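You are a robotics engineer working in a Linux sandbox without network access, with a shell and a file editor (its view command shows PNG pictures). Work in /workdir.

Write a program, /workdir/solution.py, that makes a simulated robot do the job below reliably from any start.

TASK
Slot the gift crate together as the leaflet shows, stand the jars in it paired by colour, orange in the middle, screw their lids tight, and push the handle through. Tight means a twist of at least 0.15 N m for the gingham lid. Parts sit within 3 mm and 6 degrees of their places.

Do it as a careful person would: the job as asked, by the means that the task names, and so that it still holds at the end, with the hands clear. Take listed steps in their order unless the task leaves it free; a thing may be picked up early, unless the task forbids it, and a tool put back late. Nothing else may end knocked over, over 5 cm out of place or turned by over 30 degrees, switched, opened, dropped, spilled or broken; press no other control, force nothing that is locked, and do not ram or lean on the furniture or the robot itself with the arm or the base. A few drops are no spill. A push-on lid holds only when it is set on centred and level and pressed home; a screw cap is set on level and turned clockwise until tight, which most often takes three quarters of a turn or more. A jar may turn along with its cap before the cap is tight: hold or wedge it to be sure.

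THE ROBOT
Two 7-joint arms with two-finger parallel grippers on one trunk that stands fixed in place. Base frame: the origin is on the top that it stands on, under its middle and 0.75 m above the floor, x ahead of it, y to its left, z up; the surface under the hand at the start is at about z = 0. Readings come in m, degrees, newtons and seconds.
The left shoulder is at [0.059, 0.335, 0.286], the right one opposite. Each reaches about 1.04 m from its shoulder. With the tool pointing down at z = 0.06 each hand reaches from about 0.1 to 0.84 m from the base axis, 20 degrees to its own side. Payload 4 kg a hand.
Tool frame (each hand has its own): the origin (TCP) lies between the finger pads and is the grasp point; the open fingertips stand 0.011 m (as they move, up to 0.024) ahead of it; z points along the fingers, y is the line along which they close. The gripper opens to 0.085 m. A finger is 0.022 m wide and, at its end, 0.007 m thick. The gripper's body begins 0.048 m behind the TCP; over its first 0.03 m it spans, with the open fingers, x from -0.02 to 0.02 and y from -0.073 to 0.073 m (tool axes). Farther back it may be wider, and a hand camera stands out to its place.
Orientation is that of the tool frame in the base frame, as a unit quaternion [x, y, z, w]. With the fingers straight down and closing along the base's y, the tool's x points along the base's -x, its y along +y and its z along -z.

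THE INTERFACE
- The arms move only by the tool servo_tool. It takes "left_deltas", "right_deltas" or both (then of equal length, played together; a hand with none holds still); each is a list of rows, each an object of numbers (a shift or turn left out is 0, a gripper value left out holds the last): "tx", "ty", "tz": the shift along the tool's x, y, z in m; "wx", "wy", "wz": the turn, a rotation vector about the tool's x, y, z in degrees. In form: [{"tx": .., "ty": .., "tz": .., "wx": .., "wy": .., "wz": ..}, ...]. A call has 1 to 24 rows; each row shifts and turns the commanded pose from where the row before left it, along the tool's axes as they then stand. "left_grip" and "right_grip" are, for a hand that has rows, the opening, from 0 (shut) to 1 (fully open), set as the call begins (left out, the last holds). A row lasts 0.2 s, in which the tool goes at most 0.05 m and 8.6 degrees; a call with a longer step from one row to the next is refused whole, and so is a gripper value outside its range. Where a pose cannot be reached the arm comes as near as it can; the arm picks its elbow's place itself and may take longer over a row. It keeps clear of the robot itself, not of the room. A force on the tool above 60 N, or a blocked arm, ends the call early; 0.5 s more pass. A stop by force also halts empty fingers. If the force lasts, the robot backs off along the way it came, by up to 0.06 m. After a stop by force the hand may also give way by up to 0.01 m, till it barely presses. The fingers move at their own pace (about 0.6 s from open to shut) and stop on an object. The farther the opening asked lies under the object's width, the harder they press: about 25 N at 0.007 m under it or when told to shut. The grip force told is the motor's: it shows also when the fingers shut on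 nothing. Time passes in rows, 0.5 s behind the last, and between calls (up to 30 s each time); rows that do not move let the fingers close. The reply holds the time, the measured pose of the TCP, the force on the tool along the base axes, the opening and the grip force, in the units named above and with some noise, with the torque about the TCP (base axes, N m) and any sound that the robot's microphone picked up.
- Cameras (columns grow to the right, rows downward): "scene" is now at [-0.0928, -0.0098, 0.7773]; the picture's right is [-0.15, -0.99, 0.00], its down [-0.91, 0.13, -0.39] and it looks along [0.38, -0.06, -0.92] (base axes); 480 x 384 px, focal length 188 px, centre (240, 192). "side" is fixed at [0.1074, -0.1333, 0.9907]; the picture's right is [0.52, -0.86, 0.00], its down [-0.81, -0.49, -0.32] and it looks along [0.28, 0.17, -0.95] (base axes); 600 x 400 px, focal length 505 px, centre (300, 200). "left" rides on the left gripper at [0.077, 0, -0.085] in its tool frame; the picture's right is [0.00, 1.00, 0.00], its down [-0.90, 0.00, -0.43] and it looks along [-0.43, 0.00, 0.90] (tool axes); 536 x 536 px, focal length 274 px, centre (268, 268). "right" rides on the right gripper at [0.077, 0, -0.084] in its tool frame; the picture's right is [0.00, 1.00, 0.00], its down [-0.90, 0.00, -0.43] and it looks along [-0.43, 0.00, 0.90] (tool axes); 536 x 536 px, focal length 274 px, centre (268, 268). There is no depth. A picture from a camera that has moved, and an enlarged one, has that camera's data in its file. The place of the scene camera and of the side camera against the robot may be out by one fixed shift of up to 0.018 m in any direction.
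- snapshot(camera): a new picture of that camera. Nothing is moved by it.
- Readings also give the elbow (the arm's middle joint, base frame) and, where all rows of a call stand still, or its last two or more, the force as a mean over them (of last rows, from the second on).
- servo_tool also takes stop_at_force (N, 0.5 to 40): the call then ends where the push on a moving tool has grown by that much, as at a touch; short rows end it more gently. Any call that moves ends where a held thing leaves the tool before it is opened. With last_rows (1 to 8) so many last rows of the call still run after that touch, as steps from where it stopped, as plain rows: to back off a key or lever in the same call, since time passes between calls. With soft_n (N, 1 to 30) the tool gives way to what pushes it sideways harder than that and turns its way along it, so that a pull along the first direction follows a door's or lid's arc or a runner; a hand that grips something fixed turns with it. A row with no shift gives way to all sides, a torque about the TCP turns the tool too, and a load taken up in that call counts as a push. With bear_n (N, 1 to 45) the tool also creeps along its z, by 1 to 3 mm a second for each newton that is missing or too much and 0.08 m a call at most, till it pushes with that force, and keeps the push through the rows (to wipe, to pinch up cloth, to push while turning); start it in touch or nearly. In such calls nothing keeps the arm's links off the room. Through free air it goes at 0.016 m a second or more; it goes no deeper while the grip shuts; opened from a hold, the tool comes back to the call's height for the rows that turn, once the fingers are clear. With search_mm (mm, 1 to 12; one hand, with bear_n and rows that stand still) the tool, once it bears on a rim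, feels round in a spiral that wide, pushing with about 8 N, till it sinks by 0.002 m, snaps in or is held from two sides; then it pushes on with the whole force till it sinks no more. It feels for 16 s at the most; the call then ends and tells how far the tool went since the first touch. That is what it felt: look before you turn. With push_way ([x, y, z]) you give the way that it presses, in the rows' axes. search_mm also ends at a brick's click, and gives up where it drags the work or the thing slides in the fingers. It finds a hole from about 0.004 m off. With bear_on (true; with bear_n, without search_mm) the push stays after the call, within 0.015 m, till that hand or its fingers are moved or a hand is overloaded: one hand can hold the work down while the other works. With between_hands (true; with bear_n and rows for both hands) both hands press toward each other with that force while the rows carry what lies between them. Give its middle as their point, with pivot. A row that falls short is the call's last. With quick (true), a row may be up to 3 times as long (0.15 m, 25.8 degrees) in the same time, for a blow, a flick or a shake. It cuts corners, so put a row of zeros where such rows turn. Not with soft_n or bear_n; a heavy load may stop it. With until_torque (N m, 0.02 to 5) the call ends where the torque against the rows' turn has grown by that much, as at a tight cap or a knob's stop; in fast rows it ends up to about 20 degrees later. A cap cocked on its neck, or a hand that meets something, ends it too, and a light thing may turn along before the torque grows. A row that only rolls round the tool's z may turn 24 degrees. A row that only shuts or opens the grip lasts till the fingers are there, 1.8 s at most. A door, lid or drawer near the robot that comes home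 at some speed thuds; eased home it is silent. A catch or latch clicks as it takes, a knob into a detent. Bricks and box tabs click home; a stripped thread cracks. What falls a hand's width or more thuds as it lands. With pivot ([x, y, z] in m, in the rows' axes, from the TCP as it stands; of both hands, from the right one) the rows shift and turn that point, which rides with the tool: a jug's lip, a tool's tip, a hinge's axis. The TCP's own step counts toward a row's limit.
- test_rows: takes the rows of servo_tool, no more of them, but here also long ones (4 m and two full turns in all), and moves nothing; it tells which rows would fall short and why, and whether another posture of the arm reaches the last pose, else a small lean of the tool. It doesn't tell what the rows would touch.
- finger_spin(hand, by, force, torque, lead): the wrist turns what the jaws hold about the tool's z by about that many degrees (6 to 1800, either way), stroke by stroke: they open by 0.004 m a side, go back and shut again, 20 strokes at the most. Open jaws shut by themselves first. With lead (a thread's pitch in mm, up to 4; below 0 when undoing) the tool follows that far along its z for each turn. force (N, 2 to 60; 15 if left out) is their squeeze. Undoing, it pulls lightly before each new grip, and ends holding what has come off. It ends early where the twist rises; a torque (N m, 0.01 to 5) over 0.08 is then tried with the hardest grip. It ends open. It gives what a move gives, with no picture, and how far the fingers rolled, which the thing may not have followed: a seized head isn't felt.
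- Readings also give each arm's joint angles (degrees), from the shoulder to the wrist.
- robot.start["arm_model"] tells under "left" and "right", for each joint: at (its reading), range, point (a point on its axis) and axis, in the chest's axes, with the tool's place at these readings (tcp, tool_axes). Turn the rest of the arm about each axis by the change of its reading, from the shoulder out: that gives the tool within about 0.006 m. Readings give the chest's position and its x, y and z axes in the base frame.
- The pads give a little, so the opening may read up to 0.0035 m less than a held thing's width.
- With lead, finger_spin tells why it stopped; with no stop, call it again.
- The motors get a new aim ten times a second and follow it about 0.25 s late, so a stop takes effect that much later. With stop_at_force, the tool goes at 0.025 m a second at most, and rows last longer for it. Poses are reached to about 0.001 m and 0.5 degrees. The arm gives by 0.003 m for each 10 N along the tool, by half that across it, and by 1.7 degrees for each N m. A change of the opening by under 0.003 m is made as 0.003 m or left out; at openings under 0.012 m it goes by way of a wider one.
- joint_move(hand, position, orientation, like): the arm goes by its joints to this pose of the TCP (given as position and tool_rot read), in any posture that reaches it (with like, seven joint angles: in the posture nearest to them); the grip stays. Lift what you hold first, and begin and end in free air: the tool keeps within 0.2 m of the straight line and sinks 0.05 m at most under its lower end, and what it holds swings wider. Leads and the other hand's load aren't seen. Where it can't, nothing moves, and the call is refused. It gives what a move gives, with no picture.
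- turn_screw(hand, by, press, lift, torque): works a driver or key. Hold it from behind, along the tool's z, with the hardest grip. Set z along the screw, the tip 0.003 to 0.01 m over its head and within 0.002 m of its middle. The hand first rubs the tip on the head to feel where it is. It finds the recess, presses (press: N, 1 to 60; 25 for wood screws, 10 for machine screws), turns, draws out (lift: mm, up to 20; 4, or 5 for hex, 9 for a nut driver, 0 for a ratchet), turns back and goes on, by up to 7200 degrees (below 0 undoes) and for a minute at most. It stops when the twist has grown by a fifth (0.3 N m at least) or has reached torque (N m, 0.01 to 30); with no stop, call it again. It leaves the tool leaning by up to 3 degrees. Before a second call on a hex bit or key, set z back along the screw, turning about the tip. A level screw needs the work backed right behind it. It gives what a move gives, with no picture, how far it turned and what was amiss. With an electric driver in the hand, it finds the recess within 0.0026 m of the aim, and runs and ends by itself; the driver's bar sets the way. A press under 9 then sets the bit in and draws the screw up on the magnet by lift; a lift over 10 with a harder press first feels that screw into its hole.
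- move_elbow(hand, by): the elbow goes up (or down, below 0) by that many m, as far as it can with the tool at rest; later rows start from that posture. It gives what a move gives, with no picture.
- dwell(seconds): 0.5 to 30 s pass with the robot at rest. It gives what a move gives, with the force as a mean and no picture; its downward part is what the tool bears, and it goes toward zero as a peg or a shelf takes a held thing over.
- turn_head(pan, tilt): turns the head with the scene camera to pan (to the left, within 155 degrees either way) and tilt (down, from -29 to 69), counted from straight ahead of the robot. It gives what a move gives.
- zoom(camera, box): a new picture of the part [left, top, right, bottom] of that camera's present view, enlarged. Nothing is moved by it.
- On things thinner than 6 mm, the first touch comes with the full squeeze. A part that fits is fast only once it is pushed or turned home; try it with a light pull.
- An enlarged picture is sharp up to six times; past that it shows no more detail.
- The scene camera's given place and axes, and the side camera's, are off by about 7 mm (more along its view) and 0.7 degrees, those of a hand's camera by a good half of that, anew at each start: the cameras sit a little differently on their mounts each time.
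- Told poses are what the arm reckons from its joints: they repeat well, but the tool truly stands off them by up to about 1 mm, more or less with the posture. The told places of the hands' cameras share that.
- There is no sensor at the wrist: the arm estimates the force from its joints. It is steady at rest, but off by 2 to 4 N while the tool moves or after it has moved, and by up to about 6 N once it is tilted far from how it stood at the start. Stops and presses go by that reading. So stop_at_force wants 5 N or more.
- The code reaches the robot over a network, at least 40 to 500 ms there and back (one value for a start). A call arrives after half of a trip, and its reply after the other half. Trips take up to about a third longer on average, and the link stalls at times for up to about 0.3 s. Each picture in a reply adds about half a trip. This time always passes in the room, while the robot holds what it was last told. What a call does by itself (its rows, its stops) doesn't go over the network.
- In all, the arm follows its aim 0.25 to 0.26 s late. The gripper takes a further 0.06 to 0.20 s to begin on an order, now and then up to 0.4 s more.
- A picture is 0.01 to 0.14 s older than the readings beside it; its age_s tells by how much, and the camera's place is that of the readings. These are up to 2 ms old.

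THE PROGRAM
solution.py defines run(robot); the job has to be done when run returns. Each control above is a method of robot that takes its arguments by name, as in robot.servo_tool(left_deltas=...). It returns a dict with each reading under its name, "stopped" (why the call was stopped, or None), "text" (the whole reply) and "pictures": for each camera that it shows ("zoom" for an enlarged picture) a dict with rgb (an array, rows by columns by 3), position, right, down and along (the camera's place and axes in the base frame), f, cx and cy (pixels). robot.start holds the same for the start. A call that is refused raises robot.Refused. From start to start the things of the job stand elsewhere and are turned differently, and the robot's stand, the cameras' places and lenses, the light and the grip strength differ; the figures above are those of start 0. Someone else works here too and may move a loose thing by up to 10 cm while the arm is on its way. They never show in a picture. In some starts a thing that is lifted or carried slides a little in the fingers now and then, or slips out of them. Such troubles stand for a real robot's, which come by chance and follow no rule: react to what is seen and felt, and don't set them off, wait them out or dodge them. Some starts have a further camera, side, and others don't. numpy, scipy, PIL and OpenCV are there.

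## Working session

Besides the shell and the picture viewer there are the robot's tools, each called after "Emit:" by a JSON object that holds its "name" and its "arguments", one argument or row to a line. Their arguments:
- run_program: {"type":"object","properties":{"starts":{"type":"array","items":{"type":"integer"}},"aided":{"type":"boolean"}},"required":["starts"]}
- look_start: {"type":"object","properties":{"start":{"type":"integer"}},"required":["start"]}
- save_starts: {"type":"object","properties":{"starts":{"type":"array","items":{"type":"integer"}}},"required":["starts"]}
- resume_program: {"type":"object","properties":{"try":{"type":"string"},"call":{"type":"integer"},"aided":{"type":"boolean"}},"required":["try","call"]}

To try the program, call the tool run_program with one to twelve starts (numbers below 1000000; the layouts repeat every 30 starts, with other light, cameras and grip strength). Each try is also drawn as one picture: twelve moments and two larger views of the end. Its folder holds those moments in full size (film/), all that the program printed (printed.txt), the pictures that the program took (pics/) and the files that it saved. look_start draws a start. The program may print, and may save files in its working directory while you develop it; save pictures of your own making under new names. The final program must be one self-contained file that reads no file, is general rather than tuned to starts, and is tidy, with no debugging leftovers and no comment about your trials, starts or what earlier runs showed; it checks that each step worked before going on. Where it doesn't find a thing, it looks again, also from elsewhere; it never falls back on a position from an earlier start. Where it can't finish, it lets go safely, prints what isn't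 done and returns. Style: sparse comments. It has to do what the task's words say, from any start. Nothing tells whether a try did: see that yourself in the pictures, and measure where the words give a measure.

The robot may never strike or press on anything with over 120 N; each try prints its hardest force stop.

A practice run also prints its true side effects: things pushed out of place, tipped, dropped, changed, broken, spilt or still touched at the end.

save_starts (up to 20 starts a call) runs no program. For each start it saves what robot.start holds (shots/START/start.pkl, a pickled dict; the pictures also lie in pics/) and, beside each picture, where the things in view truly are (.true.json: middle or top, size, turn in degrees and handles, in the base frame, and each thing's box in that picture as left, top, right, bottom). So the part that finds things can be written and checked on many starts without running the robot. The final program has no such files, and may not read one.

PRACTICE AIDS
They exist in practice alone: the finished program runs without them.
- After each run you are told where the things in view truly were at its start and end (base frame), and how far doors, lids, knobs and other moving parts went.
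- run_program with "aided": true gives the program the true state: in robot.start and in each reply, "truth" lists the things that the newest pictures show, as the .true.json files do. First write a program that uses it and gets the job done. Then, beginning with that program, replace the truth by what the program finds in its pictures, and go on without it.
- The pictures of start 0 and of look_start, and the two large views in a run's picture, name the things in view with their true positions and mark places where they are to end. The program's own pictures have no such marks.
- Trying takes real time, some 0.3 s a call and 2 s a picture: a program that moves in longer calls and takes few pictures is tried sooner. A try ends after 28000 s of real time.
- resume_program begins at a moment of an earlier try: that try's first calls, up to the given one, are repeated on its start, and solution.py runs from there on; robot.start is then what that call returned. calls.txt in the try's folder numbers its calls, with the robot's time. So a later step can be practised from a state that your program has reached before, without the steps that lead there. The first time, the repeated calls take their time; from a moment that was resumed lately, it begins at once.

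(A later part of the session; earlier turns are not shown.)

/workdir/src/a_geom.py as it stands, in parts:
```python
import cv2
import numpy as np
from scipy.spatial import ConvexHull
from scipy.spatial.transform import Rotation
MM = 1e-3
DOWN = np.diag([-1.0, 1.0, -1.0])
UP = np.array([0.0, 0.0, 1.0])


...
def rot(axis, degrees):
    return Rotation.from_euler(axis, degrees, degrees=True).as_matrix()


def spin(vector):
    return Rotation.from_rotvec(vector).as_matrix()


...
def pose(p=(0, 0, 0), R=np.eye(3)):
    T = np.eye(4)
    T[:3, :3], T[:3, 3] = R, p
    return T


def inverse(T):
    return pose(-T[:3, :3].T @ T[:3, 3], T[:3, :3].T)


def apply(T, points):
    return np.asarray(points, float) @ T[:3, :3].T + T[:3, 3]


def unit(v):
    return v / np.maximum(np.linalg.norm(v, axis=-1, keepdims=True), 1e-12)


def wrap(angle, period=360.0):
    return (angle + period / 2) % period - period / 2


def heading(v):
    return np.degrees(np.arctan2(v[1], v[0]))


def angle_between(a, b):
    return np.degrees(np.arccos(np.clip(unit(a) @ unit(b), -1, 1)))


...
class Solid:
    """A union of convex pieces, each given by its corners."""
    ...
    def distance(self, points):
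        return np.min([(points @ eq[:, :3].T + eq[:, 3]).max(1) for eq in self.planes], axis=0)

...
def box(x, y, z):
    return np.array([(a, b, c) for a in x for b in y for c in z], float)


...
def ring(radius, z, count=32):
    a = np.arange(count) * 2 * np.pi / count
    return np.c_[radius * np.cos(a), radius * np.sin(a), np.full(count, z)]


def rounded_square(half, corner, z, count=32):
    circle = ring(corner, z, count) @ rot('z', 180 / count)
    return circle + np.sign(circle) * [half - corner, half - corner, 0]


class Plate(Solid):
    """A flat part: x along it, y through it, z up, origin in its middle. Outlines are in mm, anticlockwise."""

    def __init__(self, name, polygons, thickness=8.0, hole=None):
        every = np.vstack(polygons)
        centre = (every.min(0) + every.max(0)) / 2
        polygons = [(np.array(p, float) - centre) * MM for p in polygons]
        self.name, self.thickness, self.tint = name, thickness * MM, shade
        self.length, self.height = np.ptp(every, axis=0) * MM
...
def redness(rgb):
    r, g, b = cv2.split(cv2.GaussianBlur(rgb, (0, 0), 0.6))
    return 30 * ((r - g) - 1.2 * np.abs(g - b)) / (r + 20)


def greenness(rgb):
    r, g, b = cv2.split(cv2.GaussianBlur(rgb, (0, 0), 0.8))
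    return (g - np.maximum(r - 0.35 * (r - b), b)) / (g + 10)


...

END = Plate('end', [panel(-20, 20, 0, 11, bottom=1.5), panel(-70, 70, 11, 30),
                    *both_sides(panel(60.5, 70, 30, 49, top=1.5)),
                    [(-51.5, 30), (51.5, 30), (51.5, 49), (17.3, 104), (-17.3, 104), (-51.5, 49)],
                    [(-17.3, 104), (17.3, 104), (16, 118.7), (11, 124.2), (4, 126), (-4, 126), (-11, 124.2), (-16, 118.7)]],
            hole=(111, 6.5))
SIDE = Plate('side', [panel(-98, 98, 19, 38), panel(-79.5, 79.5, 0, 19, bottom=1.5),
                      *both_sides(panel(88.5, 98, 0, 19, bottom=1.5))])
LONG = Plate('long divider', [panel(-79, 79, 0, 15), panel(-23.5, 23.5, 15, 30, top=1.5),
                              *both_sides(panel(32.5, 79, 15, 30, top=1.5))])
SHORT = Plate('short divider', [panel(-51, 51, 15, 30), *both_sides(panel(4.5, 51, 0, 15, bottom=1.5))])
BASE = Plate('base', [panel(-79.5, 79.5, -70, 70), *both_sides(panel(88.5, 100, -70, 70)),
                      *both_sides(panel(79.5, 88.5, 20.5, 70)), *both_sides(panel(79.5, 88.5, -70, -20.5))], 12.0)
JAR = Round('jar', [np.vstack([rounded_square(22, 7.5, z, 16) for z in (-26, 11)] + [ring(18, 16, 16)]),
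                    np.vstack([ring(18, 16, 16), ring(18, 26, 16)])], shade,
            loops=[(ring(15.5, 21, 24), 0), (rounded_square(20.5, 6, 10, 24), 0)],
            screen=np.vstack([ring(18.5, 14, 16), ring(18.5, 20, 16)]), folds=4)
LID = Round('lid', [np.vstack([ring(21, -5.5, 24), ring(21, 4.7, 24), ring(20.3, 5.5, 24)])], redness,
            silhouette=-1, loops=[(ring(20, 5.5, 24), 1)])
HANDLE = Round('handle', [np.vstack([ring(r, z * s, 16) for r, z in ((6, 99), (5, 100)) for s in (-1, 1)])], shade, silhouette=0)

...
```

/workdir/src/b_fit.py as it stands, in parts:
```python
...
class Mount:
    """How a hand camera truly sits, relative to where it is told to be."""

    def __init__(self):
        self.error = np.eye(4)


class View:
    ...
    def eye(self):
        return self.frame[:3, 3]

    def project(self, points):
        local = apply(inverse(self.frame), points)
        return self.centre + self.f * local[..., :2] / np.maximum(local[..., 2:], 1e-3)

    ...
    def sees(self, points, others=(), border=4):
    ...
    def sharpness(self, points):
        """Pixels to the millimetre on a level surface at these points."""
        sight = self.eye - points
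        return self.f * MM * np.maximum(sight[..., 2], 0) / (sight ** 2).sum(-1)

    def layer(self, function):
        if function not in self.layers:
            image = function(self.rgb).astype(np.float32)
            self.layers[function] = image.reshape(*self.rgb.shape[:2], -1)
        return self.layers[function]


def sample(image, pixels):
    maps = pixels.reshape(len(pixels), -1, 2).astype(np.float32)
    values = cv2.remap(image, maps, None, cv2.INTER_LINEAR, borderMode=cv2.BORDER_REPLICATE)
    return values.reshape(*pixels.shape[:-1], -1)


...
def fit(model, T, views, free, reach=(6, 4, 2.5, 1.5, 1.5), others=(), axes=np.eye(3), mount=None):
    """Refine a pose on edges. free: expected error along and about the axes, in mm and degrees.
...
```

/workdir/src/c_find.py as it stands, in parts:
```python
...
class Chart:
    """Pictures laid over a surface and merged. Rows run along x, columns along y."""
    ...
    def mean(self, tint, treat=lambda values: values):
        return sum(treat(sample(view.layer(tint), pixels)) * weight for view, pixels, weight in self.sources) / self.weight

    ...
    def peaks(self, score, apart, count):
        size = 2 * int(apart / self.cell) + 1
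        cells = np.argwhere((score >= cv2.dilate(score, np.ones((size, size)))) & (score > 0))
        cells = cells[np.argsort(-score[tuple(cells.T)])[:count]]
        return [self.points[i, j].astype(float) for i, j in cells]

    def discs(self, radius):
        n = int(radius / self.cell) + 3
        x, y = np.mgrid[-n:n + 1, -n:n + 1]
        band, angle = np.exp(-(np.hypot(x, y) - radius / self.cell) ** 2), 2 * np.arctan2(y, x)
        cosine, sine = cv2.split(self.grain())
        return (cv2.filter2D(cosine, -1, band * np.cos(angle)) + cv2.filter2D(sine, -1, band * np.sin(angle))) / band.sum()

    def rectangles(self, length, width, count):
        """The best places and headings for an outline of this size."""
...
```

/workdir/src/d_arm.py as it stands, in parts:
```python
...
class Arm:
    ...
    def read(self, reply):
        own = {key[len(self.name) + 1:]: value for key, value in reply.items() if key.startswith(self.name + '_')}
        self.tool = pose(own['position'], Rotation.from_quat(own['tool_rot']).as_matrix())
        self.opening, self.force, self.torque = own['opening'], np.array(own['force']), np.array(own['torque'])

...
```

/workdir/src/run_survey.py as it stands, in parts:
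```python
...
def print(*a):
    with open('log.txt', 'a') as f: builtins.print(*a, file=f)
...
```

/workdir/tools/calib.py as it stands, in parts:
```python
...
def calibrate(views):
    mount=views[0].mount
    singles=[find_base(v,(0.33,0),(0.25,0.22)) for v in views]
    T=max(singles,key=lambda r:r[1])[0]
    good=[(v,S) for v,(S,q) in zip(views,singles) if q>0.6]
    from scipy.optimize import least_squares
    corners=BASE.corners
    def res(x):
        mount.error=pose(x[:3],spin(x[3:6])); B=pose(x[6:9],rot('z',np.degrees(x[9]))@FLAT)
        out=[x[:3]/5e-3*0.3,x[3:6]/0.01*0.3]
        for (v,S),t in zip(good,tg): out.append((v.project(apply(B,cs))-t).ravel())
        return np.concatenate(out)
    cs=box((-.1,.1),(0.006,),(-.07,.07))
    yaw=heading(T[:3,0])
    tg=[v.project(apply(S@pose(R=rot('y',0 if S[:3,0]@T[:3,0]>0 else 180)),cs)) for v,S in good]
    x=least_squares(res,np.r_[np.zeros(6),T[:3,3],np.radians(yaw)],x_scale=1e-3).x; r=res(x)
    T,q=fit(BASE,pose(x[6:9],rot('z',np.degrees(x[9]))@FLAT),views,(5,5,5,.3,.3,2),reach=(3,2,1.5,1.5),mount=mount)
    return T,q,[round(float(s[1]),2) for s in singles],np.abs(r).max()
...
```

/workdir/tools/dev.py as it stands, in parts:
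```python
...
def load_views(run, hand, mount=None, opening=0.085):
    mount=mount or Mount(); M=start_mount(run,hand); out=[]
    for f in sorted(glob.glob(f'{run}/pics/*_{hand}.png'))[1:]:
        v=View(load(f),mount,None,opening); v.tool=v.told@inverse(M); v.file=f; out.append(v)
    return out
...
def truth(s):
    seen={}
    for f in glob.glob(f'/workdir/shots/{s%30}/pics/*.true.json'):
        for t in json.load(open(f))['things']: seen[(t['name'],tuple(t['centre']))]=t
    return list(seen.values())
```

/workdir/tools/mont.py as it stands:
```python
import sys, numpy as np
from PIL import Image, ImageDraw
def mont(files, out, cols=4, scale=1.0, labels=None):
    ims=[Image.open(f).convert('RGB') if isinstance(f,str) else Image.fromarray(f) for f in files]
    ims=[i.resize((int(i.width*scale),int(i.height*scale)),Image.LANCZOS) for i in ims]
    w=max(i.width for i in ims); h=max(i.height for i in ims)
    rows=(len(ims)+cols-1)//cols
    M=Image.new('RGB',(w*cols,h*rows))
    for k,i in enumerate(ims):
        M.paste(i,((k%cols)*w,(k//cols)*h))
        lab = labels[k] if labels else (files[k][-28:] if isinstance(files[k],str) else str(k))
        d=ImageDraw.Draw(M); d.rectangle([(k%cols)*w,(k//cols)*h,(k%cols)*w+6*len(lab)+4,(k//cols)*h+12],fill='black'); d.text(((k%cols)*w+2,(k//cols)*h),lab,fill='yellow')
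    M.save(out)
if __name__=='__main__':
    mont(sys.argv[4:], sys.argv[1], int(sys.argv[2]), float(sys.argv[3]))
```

View /workdir/v/m.png

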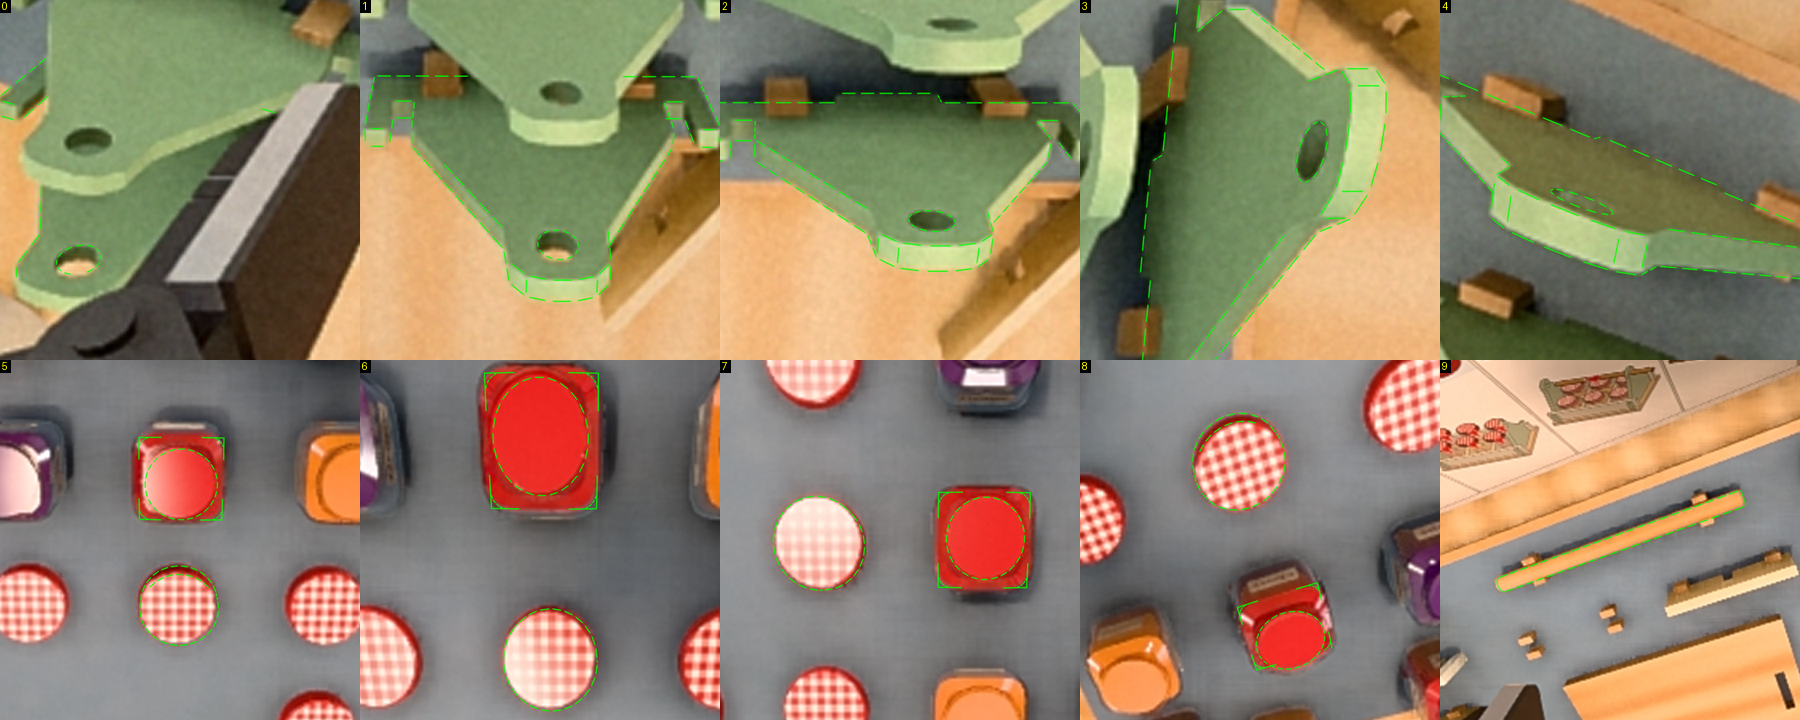

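```bash
cd /workdir; python3 - <<'E'
s=open('src/a_geom.py').read()
a=s.index('def rounded_square'); b=s.index('class Plate')
s=s[:a]+'''def rounded_square(half, corner, z, count=32):
    circle = ring(1.15 * half, 0, count)
    core = np.clip(circle, corner - half, half - corner)
    return core + corner * unit(circle - core) + [0, 0, z]


'''+s[b:]
s=s.replace("loops=[(ring(15.5, 21, 24), 0), (rounded_square(20.5, 6, 10, 24), 0)]","loops=[(ring(16.1, 22, 24), 0), (rounded_square(19.5, 6, 10, 32), 0)]")
s=s.replace("silhouette=-1, loops=[(ring(20, 5.5, 24), 1)]","silhouette=1, loops=[(ring(19.5, 5.5, 24), -1)]")
s=s.replace("((6, 99), (5, 100))","((6, 98.5), (5, 99.5))")
s=s.replace("return 30 * ((r - g) - 1.2 * np.abs(g - b)) / (r + 20)","return 0.15 * np.maximum((r - g) - 1.2 * np.abs(g - b), -20)")
a=s.index('def greenness'); b=s.index('END = Plate(')
s=s[:a]+'''def hue_mask(low, high, saturation, value=(0.1, 2.0)):
    def mask(rgb):
        h, s, v = cv2.split(cv2.cvtColor(cv2.GaussianBlur(rgb, (0, 0), 0.8) / 255, cv2.COLOR_RGB2HSV))
        return ((h - low) % 360 <= high - low) & (s >= saturation[0]) & (s < saturation[1]) & (v > value[0]) & (v < value[1])
    return mask


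def plain(rgb):
    return rgb


GREEN, BLUE = hue_mask(65, 165, (0.1, 0.55)), hue_mask(175, 240, (0.1, 0.7))
WHITE = hue_mask(0, 360, (0, 0.17), (0.45, 2.0))
JAMS = {'cherry': hue_mask(-20, 12, (0.5, 2)), 'apricot': hue_mask(14, 45, (0.35, 2)), 'grape': hue_mask(245, 320, (0.3, 2))}

'''+s[b:]
open('src/a_geom.py','w').write(s)
s=open('src/b_fit.py').read()
s=s.replace('''    """How a hand camera truly sits, relative to where it is told to be."""

    def __init__(self):
        self.error = np.eye(4)''','''    """How a hand camera truly sits, relative to where it is told to be, and its white balance."""

    def __init__(self):
        self.error, self.gain = np.eye(4), np.ones(3, np.float32)''')
s=s.replace('''        if function not in self.layers:
            image = function(self.rgb).astype(np.float32)
            self.layers[function] = image.reshape(*self.rgb.shape[:2], -1)
        return self.layers[function]''','''        key = (function, *self.mount.gain)
        if key not in self.layers:
            self.layers[key] = function(self.rgb * self.mount.gain).astype(np.float32).reshape(*self.rgb.shape[:2], -1)
        return self.layers[key]''')
s=s.replace("    return values.reshape(*pixels.shape[:-1], -1)\n","    return values.reshape(*pixels.shape[:-1], -1)\n")
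s=s.replace("import cv2","import cv2")
open('src/b_fit.py','w').write(s)
s=open('src/a_geom.py').read()
s=s.replace("from scipy.spatial import ConvexHull","from scipy.optimize import least_squares\nfrom scipy.spatial import ConvexHull")
s=s.replace("UP = np.array([0.0, 0.0, 1.0])","UP = np.array([0.0, 0.0, 1.0])\nMAT = 9 * MM")
open('src/a_geom.py','w').write(s)
E
cat >> src/c_find.py <<'E'


def base_pose(x, y, yaw, z=MAT + BASE.thickness / 2):
    return pose([x, y, z], rot('z', yaw) @ rot('x', 90))


def find_base(view, centre, half):
    chart = Chart([view], centre, half, lambda _: MAT + BASE.thickness, 2 * MM)
    fits = [fit(BASE, base_pose(*place, yaw), [view], (8, 8, 8, 3, 3, 4))
            for place, yaw in chart.rectangles(BASE.length, BASE.height, 3)]
    return max(fits + [(None, 0.0)], key=lambda found: found[1])


def calibrate(views, rough):
    """Find the camera's true seat and white balance from several views of the base, and the base's pose."""
    mount, corners = views[0].mount, box((-0.1, 0.1), (0.006,), (-0.07, 0.07))
    sightings = []
    for view in views:
        if view.sees(apply(rough, corners)).sum() >= 3:
            T, score = find_base(view, rough[:2, 3], (0.15, 0.15))
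            if score > 0.7:
                turned = pose(R=rot('y', 0 if T[:3, 0] @ rough[:3, 0] > 0 else 180))
                sightings.append((view, view.project(apply(T @ turned, corners))))
    if len(sightings) < 4:
        return rough, 0.0

    def misses(x):
        mount.error = pose(x[:3], spin(x[3:6]))
        points = apply(base_pose(*x[6:]), corners)
        return np.concatenate([x[:3] * 60, x[3:6] * 30] + [(view.project(points) - seen).ravel() for view, seen in sightings])

    x = least_squares(misses, np.r_[np.zeros(6), rough[:2, 3], heading(rough[:3, 0])], x_scale='jac', loss='soft_l1', f_scale=0.5).x
    misses(x)
    T, score = fit(BASE, base_pose(*x[6:]), views, (5, 5, 0.3, 0.1, 0.1, 2), reach=(3, 2, 1.5, 1.5), mount=mount)
    beside = apply(T, box((-0.135, -0.12, 0.12, 0.135), (-0.006,), np.linspace(-0.06, 0.06, 7)))
    felt = np.vstack([sample(view.rgb, view.project(beside[view.sees(beside)])) for view, _ in sightings])
    gain = np.array([118, 140, 160]) / np.median(felt, axis=0)
    mount.gain = (gain / gain.max()).astype(np.float32)
    return T, score


class Thing:
    def __init__(self, model, T, score=1.0, jam=None):
        self.model, self.T, self.score, self.jam = model, T, score, jam

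    @property
    def place(self):
        return self.T[:3, 3]

    @property
    def tilt(self):
        return angle_between(self.T[:3, 2], UP)

    def overlaps(self, other):
        core = np.vstack([0.35 * piece + 0.65 * piece.mean(0) for piece in self.model.pieces]) if self.model is not JAR else self.model.corners * 0.6
        core = np.vstack([core * k for k in (0, 0.33, 0.66, 1)])
        return other.model.distance(apply(inverse(other.T) @ self.T, core)).min() < (0 if self.model is other.model is HANDLE else 1 * MM)


class Room:
    """What is known of the table: the tray, the leaflet and the things."""

    def __init__(self, views, base):
        self.things = [Thing(BASE, base)]
        self.centre, self.half = np.r_[base[0, 3] + 0.05, base[1, 3]], np.array([0.3, 0.46])
        chart = Chart(views, self.centre, self.half + [0.08, 0], lambda _: MAT, 3 * MM)
        outline = largest_patch(chart.mean(BLUE)[..., 0] > 0.45)
        if outline is None:
            raise Trouble('the tray is not to be seen')
        middle, size, angle = cv2.minAreaRect((chart.low + outline * chart.cell).astype(np.float32))
        self.tray, self.tray_half = pose([*middle, 0], rot('z', angle)), (np.array(size) + chart.cell) / 2 + 7 * MM
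        self.fixtures = [Thing(Solid([box((-1, 1), (-1, 1), (-0.1, 0))]), np.eye(4)),
                         Thing(Solid([box(*np.outer(self.tray_half, (-1, 1)), (-0.1, MAT - 0.5 * MM))]), self.tray)]
        self.leaflet = self.find_leaflet(views)
        self.fixtures += [self.leaflet] if self.leaflet else []

    def find_leaflet(self, views):
        chart = Chart(views, self.centre + [0.22, 0], (0.14, 0.38), lambda _: 0.0, 2 * MM)
        white = (chart.mean(WHITE)[..., 0] > 0.4) & (self.beyond_tray(chart.points) > 0)
        outline = largest_patch(cv2.morphologyEx(white.astype(np.uint8), cv2.MORPH_OPEN, np.ones((2, 2))))
        if outline is None or np.ptp(outline[:, 1]) * chart.cell < 0.15:
            return None
        points = chart.low + outline * chart.cell
        depths = [(points @ rot('z', yaw)[:2, :2], yaw) for yaw in np.arange(-25, 25, 0.5)]
        local, yaw = max(depths, key=lambda entry: np.sum(entry[0][:, 0] < np.percentile(entry[0][:, 0], 2) + 3 * MM))
        front = np.percentile(local[:, 0], 2)
        foot = local[local[:, 0] < front + 0.012, 1]
        tent = [(x, y, z) for y in (foot.min(), foot.max()) for x, z in ((front, 0), (front + 0.115, 0.28), (front + 0.25, 0))]
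        return Thing(Solid([tent]), pose(R=rot('z', yaw)))

    def beyond_tray(self, points):
        local = (points[..., :2] - self.tray[:2, 3]) @ self.tray[:2, :2]
        return (np.abs(local) - self.tray_half).max(-1)

    def floor(self, points, ease=0.012):
        return MAT * np.clip(0.5 - self.beyond_tray(points) / (2 * ease), 0, 1)

    def others(self, *but):
        return [(thing.model, thing.T) for thing in self.things if thing not in but]

    def guesses(self, model, lying, views, centre, half):
        """Poses worth testing; each entry lists the turns that one place may have."""
        def chart(height, cell=1.5 * MM):
            return Chart(views, centre, half, lambda points: self.floor(points) + height, cell)

        def at(place, height, yaws, R=np.eye(3)):
            return [pose([*place[:2], self.floor(place) + height], rot('z', yaw) @ R) for yaw in yaws]

        def patches(chart, tint, radius, count):
            return chart.peaks(cv2.GaussianBlur(chart.mean(tint), (0, 0), radius / chart.cell), 0.018, count)

        many = 12 if np.prod(half) > 0.03 else 5
        if model is JAR:
            tops = chart(48 * MM)
            return [at(p, 26 * MM, range(0, 90, 10)) for p in tops.peaks(tops.discs(16.1 * MM), 0.018, many + 2)]
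        if model is LID:
            return [at(p, 5.5 * MM, [0]) for p in patches(chart(8 * MM, 2 * MM), redness, 0.009, 2 * many)]
        if model is HANDLE:
            return [at(p, z, [yaw], rot('y', 90)) for z in (14 * MM, 6 * MM)[lying:lying + 1]
                    for p, yaw in chart(z).rectangles(0.199, 0.012, many // 2)]
        if model is END and not lying:
            return [at(p, 63 * MM, range(0, 180, 8)) for p in patches(chart(0.118, 2 * MM), GREEN, 0.006, many // 2)]
        if model is END:
            return [[T @ pose([0, 0, 0.014]) for T in at(p, 4 * MM, range(0, 360, 8), rot('x', 90))]
                    for p in patches(chart(8 * MM, 3 * MM), GREEN, 0.03, 3)]
        if lying:
            return [at(p, 4 * MM, [yaw + turn], rot('x', 90)) for p, yaw in
                    chart(8 * MM).rectangles(model.length, model.height, many // 2) for turn in (0, 180)]
        return [at(p, model.height / 2, [yaw]) for p, yaw in chart(model.height).rectangles(model.length, 8 * MM, many)]

    def measure(self, model, T, views, but=(), slack=1.0):
        """Fit a model near a pose, on the views that show it best."""
        views = sorted(views, key=lambda view: -view.sharpness(T[:3, 3]) * view.sees(apply(T, model.corners[::3])).mean())[:6]
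        near = [(m, P) for m, P in self.others(*but) if np.linalg.norm(P[:2, 3] - T[:2, 3]) < m.reach + model.reach + 0.04]
        free = np.array([5, 5, 4, 7, 7, 6]) * slack
        return Thing(model, *fit(model, T, views, free, reach=(5, 4, 3, 2, 1.5, 1.5), others=near))

    def search(self, model, views, count, centre=None, half=None, but=()):
        """Find up to count more things of this kind that the room doesn't hold yet."""
        centre, half = (self.centre, self.half) if centre is None else (centre, np.array([half, half]))
        known = [thing for thing in self.things if thing not in but]
        found = []
        for lying in (0, 1)[:1 if model in (JAR, LID) else 2]:
            tried = []
            for poses in self.guesses(model, lying, views, centre, half):
                guess = Thing(model, poses[0])
                if any(guess.overlaps(thing) for thing in known + found if thing.model is not BASE):
                    continue
                best = sorted(views, key=lambda view: -view.sharpness(guess.place) * view.sees(guess.place[None])[0])[:3]
                if len(poses) > 1:
                    guess.T = max(poses, key=lambda T: fit(model, T, best, (4, 4, 1, 1, 1, 3), reach=(4,))[1])
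                tried.append(self.measure(model, guess.T, views, but))
                self.judge(tried[-1], views)
            for thing in sorted(tried, key=lambda thing: -thing.score):
                LOG.append((model.name, lying, thing.place.round(3), round(thing.score, 2), thing.jam))
                if thing.score > 0.5 and len(found) < count and not any(thing.overlaps(other) for other in known + found):
                    found.append(thing)
            if len(found) == count and min(thing.score for thing in found) > 0.65:
                break
        return found

    def share(self, tint, points, views):
        values = [(sample(view.layer(tint), view.project(points[seen])).mean(), seen.mean() * view.sharpness(points[0]) ** 2)
                  for view in views for seen in [view.sees(points)] if seen.any()]
        return np.average([v for v, _ in values], weights=[w for _, w in values]) if values else 0.0

    def judge(self, thing, views):
        """Mark down a fit whose colours are wrong or that stands where nothing can."""
        if self.leaflet and self.leaflet.model.distance(apply(inverse(self.leaflet.T), thing.place[None]))[0] < 0:
            thing.score = 0.0
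        if thing.model is JAR:
            top = apply(thing.T, np.vstack([ring(r, 0.022, 8) for r in (0.006, 0.012)]))
            shares = {jam: self.share(mask, top, views) for jam, mask in JAMS.items()}
            thing.jam = max(shares, key=shares.get)
            thing.score *= min(1, shares[thing.jam] / 0.3)
        elif thing.model is END:
            thing.score *= min(1, self.share(GREEN, apply(thing.T, box((-0.02, 0, 0.02), (0,), (-0.03, 0, 0.03))), views) / 0.6)


def largest_patch(mask):
    outlines = cv2.findContours(mask.astype(np.uint8), cv2.RETR_EXTERNAL, cv2.CHAIN_APPROX_NONE)[0]
    return max(outlines, key=cv2.contourArea)[:, 0, ::-1] if outlines else None
LOG = []
E
cat > tools/det.py <<'E'
import sys, time; sys.path.insert(0,'tools')
from dev import *
class Trouble(Exception): pass
def setup(run):
    allv=[]; Ts=[]
    for hand in ('left','right'):
        views=load_views(run,hand); rough,q=find_base(views[1 if '012' in run else 5],(0.33,0),(0.25,0.22)); T,q=calibrate(views,rough); allv+=views; Ts.append(T)
        print(hand,(T[:3,3]*1000).round(1),round(q,2),views[0].mount.gain,end=' ')
    print()
    return allv,Room(allv,Ts[0])
NAME={'end':'crate end','side':'crate side','handle':'crate handle'}
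if __name__=='__main__':
  ims=[]
  for run in sys.argv[1:]:
    s=int(run.split('start')[1]); t0=time.time(); print('==',s)
    views,room=setup(run); tr=truth(s)
    print('tray',room.tray[:2,3],room.tray_half,round(heading(room.tray[:3,0]),1),'card',room.leaflet and (room.leaflet.model.corners[[0,3],:2].ravel(),round(heading(room.leaflet.T[:3,0]),1)))
    for model,n in ((END,2),(SIDE,2),(HANDLE,1),(LONG,1),(SHORT,2),(JAR,6),(LID,6)):
        t=time.time(); LOG.clear(); f=room.search(model,views,n); room.things+=f; out=[]
        for th in f:
            c=[x for x in tr if model.name in x['name']]; x=min(c,key=lambda x:np.linalg.norm(x['centre']-th.place)); d=np.linalg.norm(x['centre']-th.place)*1000
            per={'jar':90}.get(model.name,180)
            dy=wrap(heading(th.T[:3,0])-x['yaw'],per) if model not in (LID,HANDLE) else 0
            bad=(model is not LID and d>2.5) or (th.jam and th.jam not in x['name']) or abs(dy)>3
            out.append('%.2f'%th.score+(' t%.0f'%th.tilt if 3<th.tilt and model is not HANDLE else '')+(' !!d%.1f y%.0f T%d %s'%(d,dy,x['tilt'],th.place.round(3)) if bad else ''))
        rej=[l for l in LOG if not any(np.linalg.norm(l[2]-th.place)<0.02 for th in room.things)]
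        print(' ',model.name,'MISSING' if len(f)<n else '',' | '.join(out),'  best false',max(rej,key=lambda l:l[3])[1:] if rej else None,'%.1fs'%(time.time()-t))
    ch=Chart(views,room.centre,room.half,lambda p:room.floor(p)+0.008); im=np.clip(ch.mean(plain),0,255).astype(np.uint8).copy()
    for th in room.things+room.fixtures[1:]:
        for p in th.model.pieces:
            u=((apply(th.T,p)[:,:2]-ch.low)/ch.cell)[:,::-1]; cv2.polylines(im,[cv2.convexHull(u.astype(np.int32))],True,(0,0,0),1)
    ims.append(im[::-1,::-1])
  mont(ims,'v/m%s.png'%sys.argv[1][-2:],3)
E
(python3 tools/det.py runs/012_start{30,31,37,42,43} > v/a.txt 2>&1 &  python3 tools/det.py runs/012_start{44,45,49,53,57} > v/b.txt 2>&1; wait); cat v/a.txt v/b.txt | sed 's/np.float64//g; s/array//g'
```

```text
== 30
left [340.3  -0.4  14.9] 0.93 [0.9104 0.9266 1.    ] right [339.6  -0.9  15.4] 0.93 [0.8664 0.9152 1.    ] 
tray [ 0.3993 -0.0014] [0.3781 0.149 ] 89.8 card (([ 0.6023, -0.2504,  0.6023,  0.1716]), (0.0))
  end  0.88 | 0.85   best false (0, ([ 0.41 , -0.436,  0.065]), (0.04), None) 2.0s
  side  0.88 | 0.87   best false (0, ([0.484, 0.267, 0.029]), (0.39), None) 1.8s
  handle  0.90   best false (0, ([ 0.317, -0.001,  0.019]), (0.63), None) 1.3s
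  long divider  0.70 t85 !!d4.3 y-0 T99 [0.223 0.283 0.005]   best false (1, ([0.666, 0.282, 0.004]), (0.38), None) 2.9s
  short divider  0.83 | 0.83 t90   best false (0, ([0.668, 0.286, 0.015]), (0.44), None) 2.4s
  jar  0.84 | 0.79 | 0.78 | 0.76 !!d0.7 y-3 T0 [ 0.436 -0.33   0.035] | 0.74 !!d0.7 y-3 T0 [ 0.437 -0.25   0.035] | 0.74   best false (0, ([ 0.305, -0.325,  0.035]), (0.29), 'cherry') 2.5s
  lid  0.78 | 0.76 | 0.71 | 0.69 | 0.64 | 0.64   best false (0, ([0.688, 0.325, 0.004]), (0.03), None) 1.5s
== 31
left [340.1   0.4  14.8] 0.95 [0.8109 0.8919 1.    ] right [341.    0.6  15.5] 0.95 [0.8957 0.9202 1.    ] 
tray [0.4031 0.0009] [0.379  0.1495] 90.0 card (([ 0.5841, -0.2476,  0.5841,  0.1684]), (0.0))
  end  0.90 | 0.87   best false (0, ([0.324, 0.226, 0.071]), (0.23), None) 2.2s
  side  0.91 | 0.85   best false (0, ([0.484, 0.268, 0.029]), (0.4), None) 1.8s
  handle  0.83   best false (0, ([0.371, 0.   , 0.018]), (0.63), None) 1.5s
  long divider  0.94   best false (0, ([0.668, 0.259, 0.017]), (0.47), None) 1.5s
  short divider  0.88 | 0.86   best false (0, ([0.669, 0.287, 0.013]), (0.47), None) 1.2s
  jar  0.84 t14 | 0.79 | 0.79 | 0.78 | 0.76 | 0.76   best false (0, ([ 0.374, -0.324,  0.034]), (0.23), 'cherry') 2.6s
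  lid MISSING 0.74 | 0.69 t4 | 0.68 t3 | 0.67 t4 | 0.66   best false (0, ([ 0.362, -0.162,  0.011]), (0.13), None) 1.6s
== 37
left [340.6  -0.3  14.8] 0.91 [0.7944 0.885  1.    ] right [339.1   0.1  15.6] 0.88 [0.7433 0.8553 1.    ] 
tray [0.4006 0.0002] [0.379  0.1495] 90.0 card (([ 0.6044, -0.3207,  0.6044,  0.1074]), (5.5))
  end  0.89 | 0.84   best false (0, ([0.323, 0.224, 0.073]), (0.2), None) 2.0s
  side  0.84 | 0.80   best false (0, ([0.485, 0.267, 0.029]), (0.45), None) 1.7s
  handle  0.80   best false (0, ([ 0.37 , -0.001,  0.019]), (0.6), None) 1.4s
  long divider  0.86   best false (0, ([ 0.261, -0.286,  0.022]), (0.35), None) 1.6s
  short divider  0.75 | 0.69   best false (0, ([0.65 , 0.267, 0.017]), (0.54), None) 1.2s
  jar  0.76 !!d0.5 y-4 T0 [ 0.437 -0.17   0.035] | 0.76 | 0.72 !!d1.0 y4 T0 [ 0.513 -0.161  0.034] | 0.70 !!d1.4 y-5 T0 [ 0.512 -0.25   0.035] | 0.70 | 0.59 t6 !!d5.4 y-12 T14 [ 0.58  -0.328  0.026]   best false (0, ([ 0.371, -0.325,  0.034]), (0.12), 'cherry') 2.5s
  lid MISSING    best false (0, ([ 0.363, -0.325,  0.015]), (0.28), None) 1.0s
== 42
left [340.    0.4  14.9] 0.94 [0.7858 0.896  1.    ] right [339.2  -0.2  15.5] 0.94 [0.8452 0.9244 1.    ] 
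tray [0.3985 0.0009] [0.379 0.148] 90.0 card (([ 0.5977, -0.2358,  0.5977,  0.1924]), (-1.5))
  end  0.91 | 0.87   best false (0, ([0.322, 0.225, 0.07 ]), (0.23), None) 2.2s
  side  0.91 | 0.91   best false (0, ([0.483, 0.268, 0.027]), (0.41), None) 1.8s
  handle  0.83   best false (0, ([0.371, 0.001, 0.017]), (0.85), None) 1.5s
  long divider  0.93   best false (0, ([0.454, 0.043, 0.025]), (0.47), None) 1.7s
  short divider  0.81 | 0.50 t8 !!d285.2 y-7 T0 [0.65  0.278 0.017]   best false (1, ([ 0.567, -0.074,  0.005]), (0.78), None) 2.8s
  jar  0.83 | 0.79 | 0.77 !!d0.9 y-5 T0 [ 0.426 -0.261  0.035] | 0.74 !!d1.0 y-3 T0 [ 0.438 -0.184  0.035] | 0.73 t4 | 0.70   best false (0, ([ 0.371, -0.323,  0.034]), (0.1), 'cherry') 2.7s
  lid MISSING 0.69 t5 | 0.66 | 0.66   best false (0, ([ 0.174, -0.187,  0.008]), (0.38), None) 1.7s
== 43
left [340.2   1.2  15.3] 0.91 [0.8729 0.9219 1.    ] right [341.8   0.7  14.8] 0.91 [0.8176 0.8951 1.    ] 
tray [0.401  0.0015] [0.149  0.3795] 0.3 card (([ 0.5862, -0.2672,  0.5862,  0.1608]), (1.0))
  end  0.85 | 0.79   best false (0, ([0.323, 0.225, 0.072]), (0.21), None) 2.3s
  side  0.82 | 0.81   best false (0, ([0.491, 0.266, 0.029]), (0.39), None) 1.7s
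  handle  0.68 !!d2.6 y0 T90 [0.517 0.001 0.024]   best false (0, ([0.371, 0.001, 0.018]), (0.87), None) 1.3s
  long divider  0.82   best false (0, ([ 0.545, -0.284,  0.024]), (0.33), None) 1.5s
  short divider  0.78 t92 !!d3.1 y0 T90 [0.488 0.099 0.016] | 0.67 t88   best false (0, ([0.665, 0.289, 0.016]), (0.47), None) 2.6s
  jar  0.85 !!d2.8 y1 T0 [ 0.618 -0.338  0.027] | 0.78 !!d2.7 y-1 T0 [ 0.439 -0.25   0.034] | 0.76 | 0.70 !!d3.6 y3 T0 [ 0.534 -0.182  0.033] | 0.70 !!d2.6 y6 T0 [ 0.439 -0.33   0.034] | 0.66 !!d2.3 y-5 T0 [ 0.515 -0.25   0.034]   best false (0, ([ 0.25 , -0.145,  0.03 ]), (0.06), 'cherry') 2.6s
  lid MISSING 0.90 | 0.75 t3   best false (0, ([ 0.361, -0.248,  0.016]), (0.18), None) 1.4s
== 44
left [240.2  -0.5  14.9] 0.94 [0.798  0.8919 1.    ] right [240.5  -0.9  15.1] 0.95 [0.8036 0.8966 1.    ] 
tray [0.3002 0.    ] [0.379  0.1495] 90.0 card (([ 0.4822, -0.2485,  0.4822,  0.1755]), (0.0))
  end MISSING 0.89   best false (0, ([0.214, 0.215, 0.072]), (0.25), None) 3.9s
  side  0.91 | 0.89   best false (0, ([0.334, 0.265, 0.028]), (0.39), None) 1.8s
  handle  0.89   best false (0, ([ 0.206, -0.   ,  0.019]), (0.8), None) 1.4s
  long divider  0.90   best false (0, ([0.355, 0.06 , 0.024]), (0.35), None) 1.6s
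  short divider  0.92 | 0.91   best false (0, ([0.548, 0.262, 0.018]), (0.49), None) 1.3s
  jar  0.81 | 0.80 | 0.79 | 0.78 | 0.73 !!d1.4 y-4 T0 [ 0.337 -0.331  0.034] | 0.72 !!d1.8 y5 T0 [ 0.413 -0.251  0.034]   best false (0, ([0.583, 0.303, 0.026]), (0.41), 'apricot') 2.5s
  lid MISSING    best false (0, ([ 0.266, -0.321,  0.016]), (0.13), None) 1.3s
== 45
left [340.2   0.4  15.1] 0.94 [0.7874 0.8931 1.    ] right [340.5   1.   14.8] 0.9 [0.7407 0.8737 1.    ] 
tray [0.4017 0.0009] [0.379 0.148] 90.0 card (([ 0.5842, -0.2456,  0.5842,  0.1764]), (0.0))
  end  0.91 | 0.86   best false (0, ([0.328, 0.23 , 0.072]), (0.2), None) 2.0s
  side  0.91 | 0.90   best false (0, ([0.493, 0.265, 0.029]), (0.38), None) 1.9s
  handle  0.87   best false (0, ([0.37 , 0.001, 0.018]), (0.82), None) 1.3s
  long divider  0.93   best false (0, ([ 0.455, -0.042,  0.024]), (0.5), None) 1.5s
  short divider  0.87 | 0.67 !!d3.7 y-2 T7 [0.222 0.166 0.017]   best false (0, ([0.669, 0.288, 0.014]), (0.44), None) 1.1s
  jar  0.85 | 0.79 | 0.79 | 0.73 !!d1.9 y-3 T0 [ 0.533 -0.265  0.035] | 0.72 !!d1.9 y-4 T0 [ 0.438 -0.249  0.033] | 0.71 !!d1.1 y4 T0 [ 0.437 -0.329  0.034]   best false (0, ([ 0.374, -0.323,  0.035]), (0.19), 'cherry') 2.5s
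  lid MISSING 0.73 t3 | 0.69 | 0.66   best false (0, ([ 0.361, -0.239,  0.015]), (0.15), None) 1.2s
== 49
left [340.9   0.   14.8] 0.94 [0.8239 0.9166 1.    ] right [340.8  -0.4  15.1] 0.94 [0.8825 0.9375 1.    ] 
tray [0.401  0.0033] [0.3826 0.1488] 89.7 card (([ 0.5849, -0.25  ,  0.5849,  0.176 ]), (0.0))
  end  0.90 | 0.86   best false (0, ([0.325, 0.224, 0.07 ]), (0.24), None) 2.1s
  side  0.88 | 0.86   best false (0, ([0.485, 0.268, 0.028]), (0.39), None) 1.8s
  handle  0.89   best false (0, ([ 0.371, -0.   ,  0.018]), (0.87), None) 1.3s
  long divider  0.91   best false (0, ([ 0.537, -0.29 ,  0.024]), (0.35), None) 1.4s
  short divider  0.91 | 0.79 t75   best false (0, ([0.641, 0.265, 0.016]), (0.39), None) 2.6s
  jar  0.83 | 0.81 | 0.81 | 0.76 | 0.76 !!d0.8 y-3 T0 [ 0.476 -0.264  0.034] | 0.70 !!d1.2 y6 T0 [ 0.437 -0.33   0.034]   best false (0, ([0.687, 0.261, 0.027]), (0.45), 'apricot') 2.6s
  lid MISSING 0.75 | 0.75 | 0.69   best false (0, ([ 0.36 , -0.158,  0.017]), (0.19), None) 1.2s
== 53
left [341.   -1.5  14.8] 0.77 [0.7905 0.8974 1.    ] right [339.6  -0.1  15.5] 0.95 [0.781  0.8865 1.    ] 
tray [0.401  0.0005] [0.3787 0.1496] 89.5 card (([ 0.607 , -0.2475,  0.607 ,  0.1725]), (0.0))
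  end MISSING 0.64 !!d3.9 y-0 T0 [0.294 0.219 0.069]   best false (0, ([0.325, 0.224, 0.071]), (0.24), None) 3.4s
  side  0.74 !!d4.1 y-0 T0 [0.519 0.269 0.027] | 0.73 !!d3.9 y-0 T0 [0.466 0.269 0.026]   best false (0, ([0.487, 0.267, 0.029]), (0.38), None) 1.9s
  handle MISSING    best false (0, ([ 0.31, -0.  ,  0.02]), (0.54), None) 2.9s
  long divider  0.81 !!d3.6 y-1 T0 [0.437 0.232 0.023]   best false (0, ([ 0.455, -0.042,  0.024]), (0.41), None) 1.6s
  short divider MISSING 0.56   best false (0, ([0.672, 0.286, 0.016]), (0.44), None) 2.3s
  jar  0.77 !!d0.4 y-4 T0 [ 0.437 -0.25   0.035] | 0.76 | 0.74 !!d0.5 y-4 T0 [ 0.437 -0.17   0.035] | 0.69 | 0.67 t3 | 0.67   best false (0, ([0.685, 0.258, 0.025]), (0.55), 'apricot') 2.7s
  lid MISSING 0.75 t3 | 0.71 | 0.51 t3   best false (0, ([ 0.359, -0.142,  0.013]), (0.21), None) 1.3s
== 57
left [338.9  -0.9  15.3] 0.89 [0.7623 0.8481 1.    ] right [340.6  -1.7  15.4] 0.95 [0.8162 0.8901 1.    ] 
tray [ 0.4004 -0.0019] [0.3775 0.148 ] 90.0 card (([ 0.6233, -0.3096,  0.6233,  0.1137]), (4.5))
  end  0.88 | 0.83   best false (0, ([0.323, 0.223, 0.071]), (0.27), None) 2.1s
  side  0.83 | 0.80   best false (0, ([0.483, 0.266, 0.029]), (0.41), None) 1.9s
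  handle  0.68   best false (0, ([ 0.371, -0.002,  0.018]), (0.8), None) 1.4s
  long divider  0.92   best false (0, ([ 0.542, -0.309,  0.024]), (0.37), None) 1.5s
  short divider  0.79 t5 | 0.71   best false (0, ([0.646, 0.259, 0.018]), (0.49), None) 1.3s
  jar  0.84 | 0.79 !!d2.1 y-3 T0 [ 0.437 -0.252  0.035] | 0.75 t4 !!d3.8 y-0 T0 [ 0.532 -0.252  0.034] | 0.74 | 0.72 | 0.72 !!d2.6 y-1 T0 [ 0.513 -0.172  0.033]   best false (0, ([ 0.373, -0.326,  0.035]), (0.1), 'cherry') 2.6s
  lid MISSING 0.77 t4 | 0.71   best false (0, ([ 0.36 , -0.16 ,  0.017]), (0.13), None) 1.4s
```

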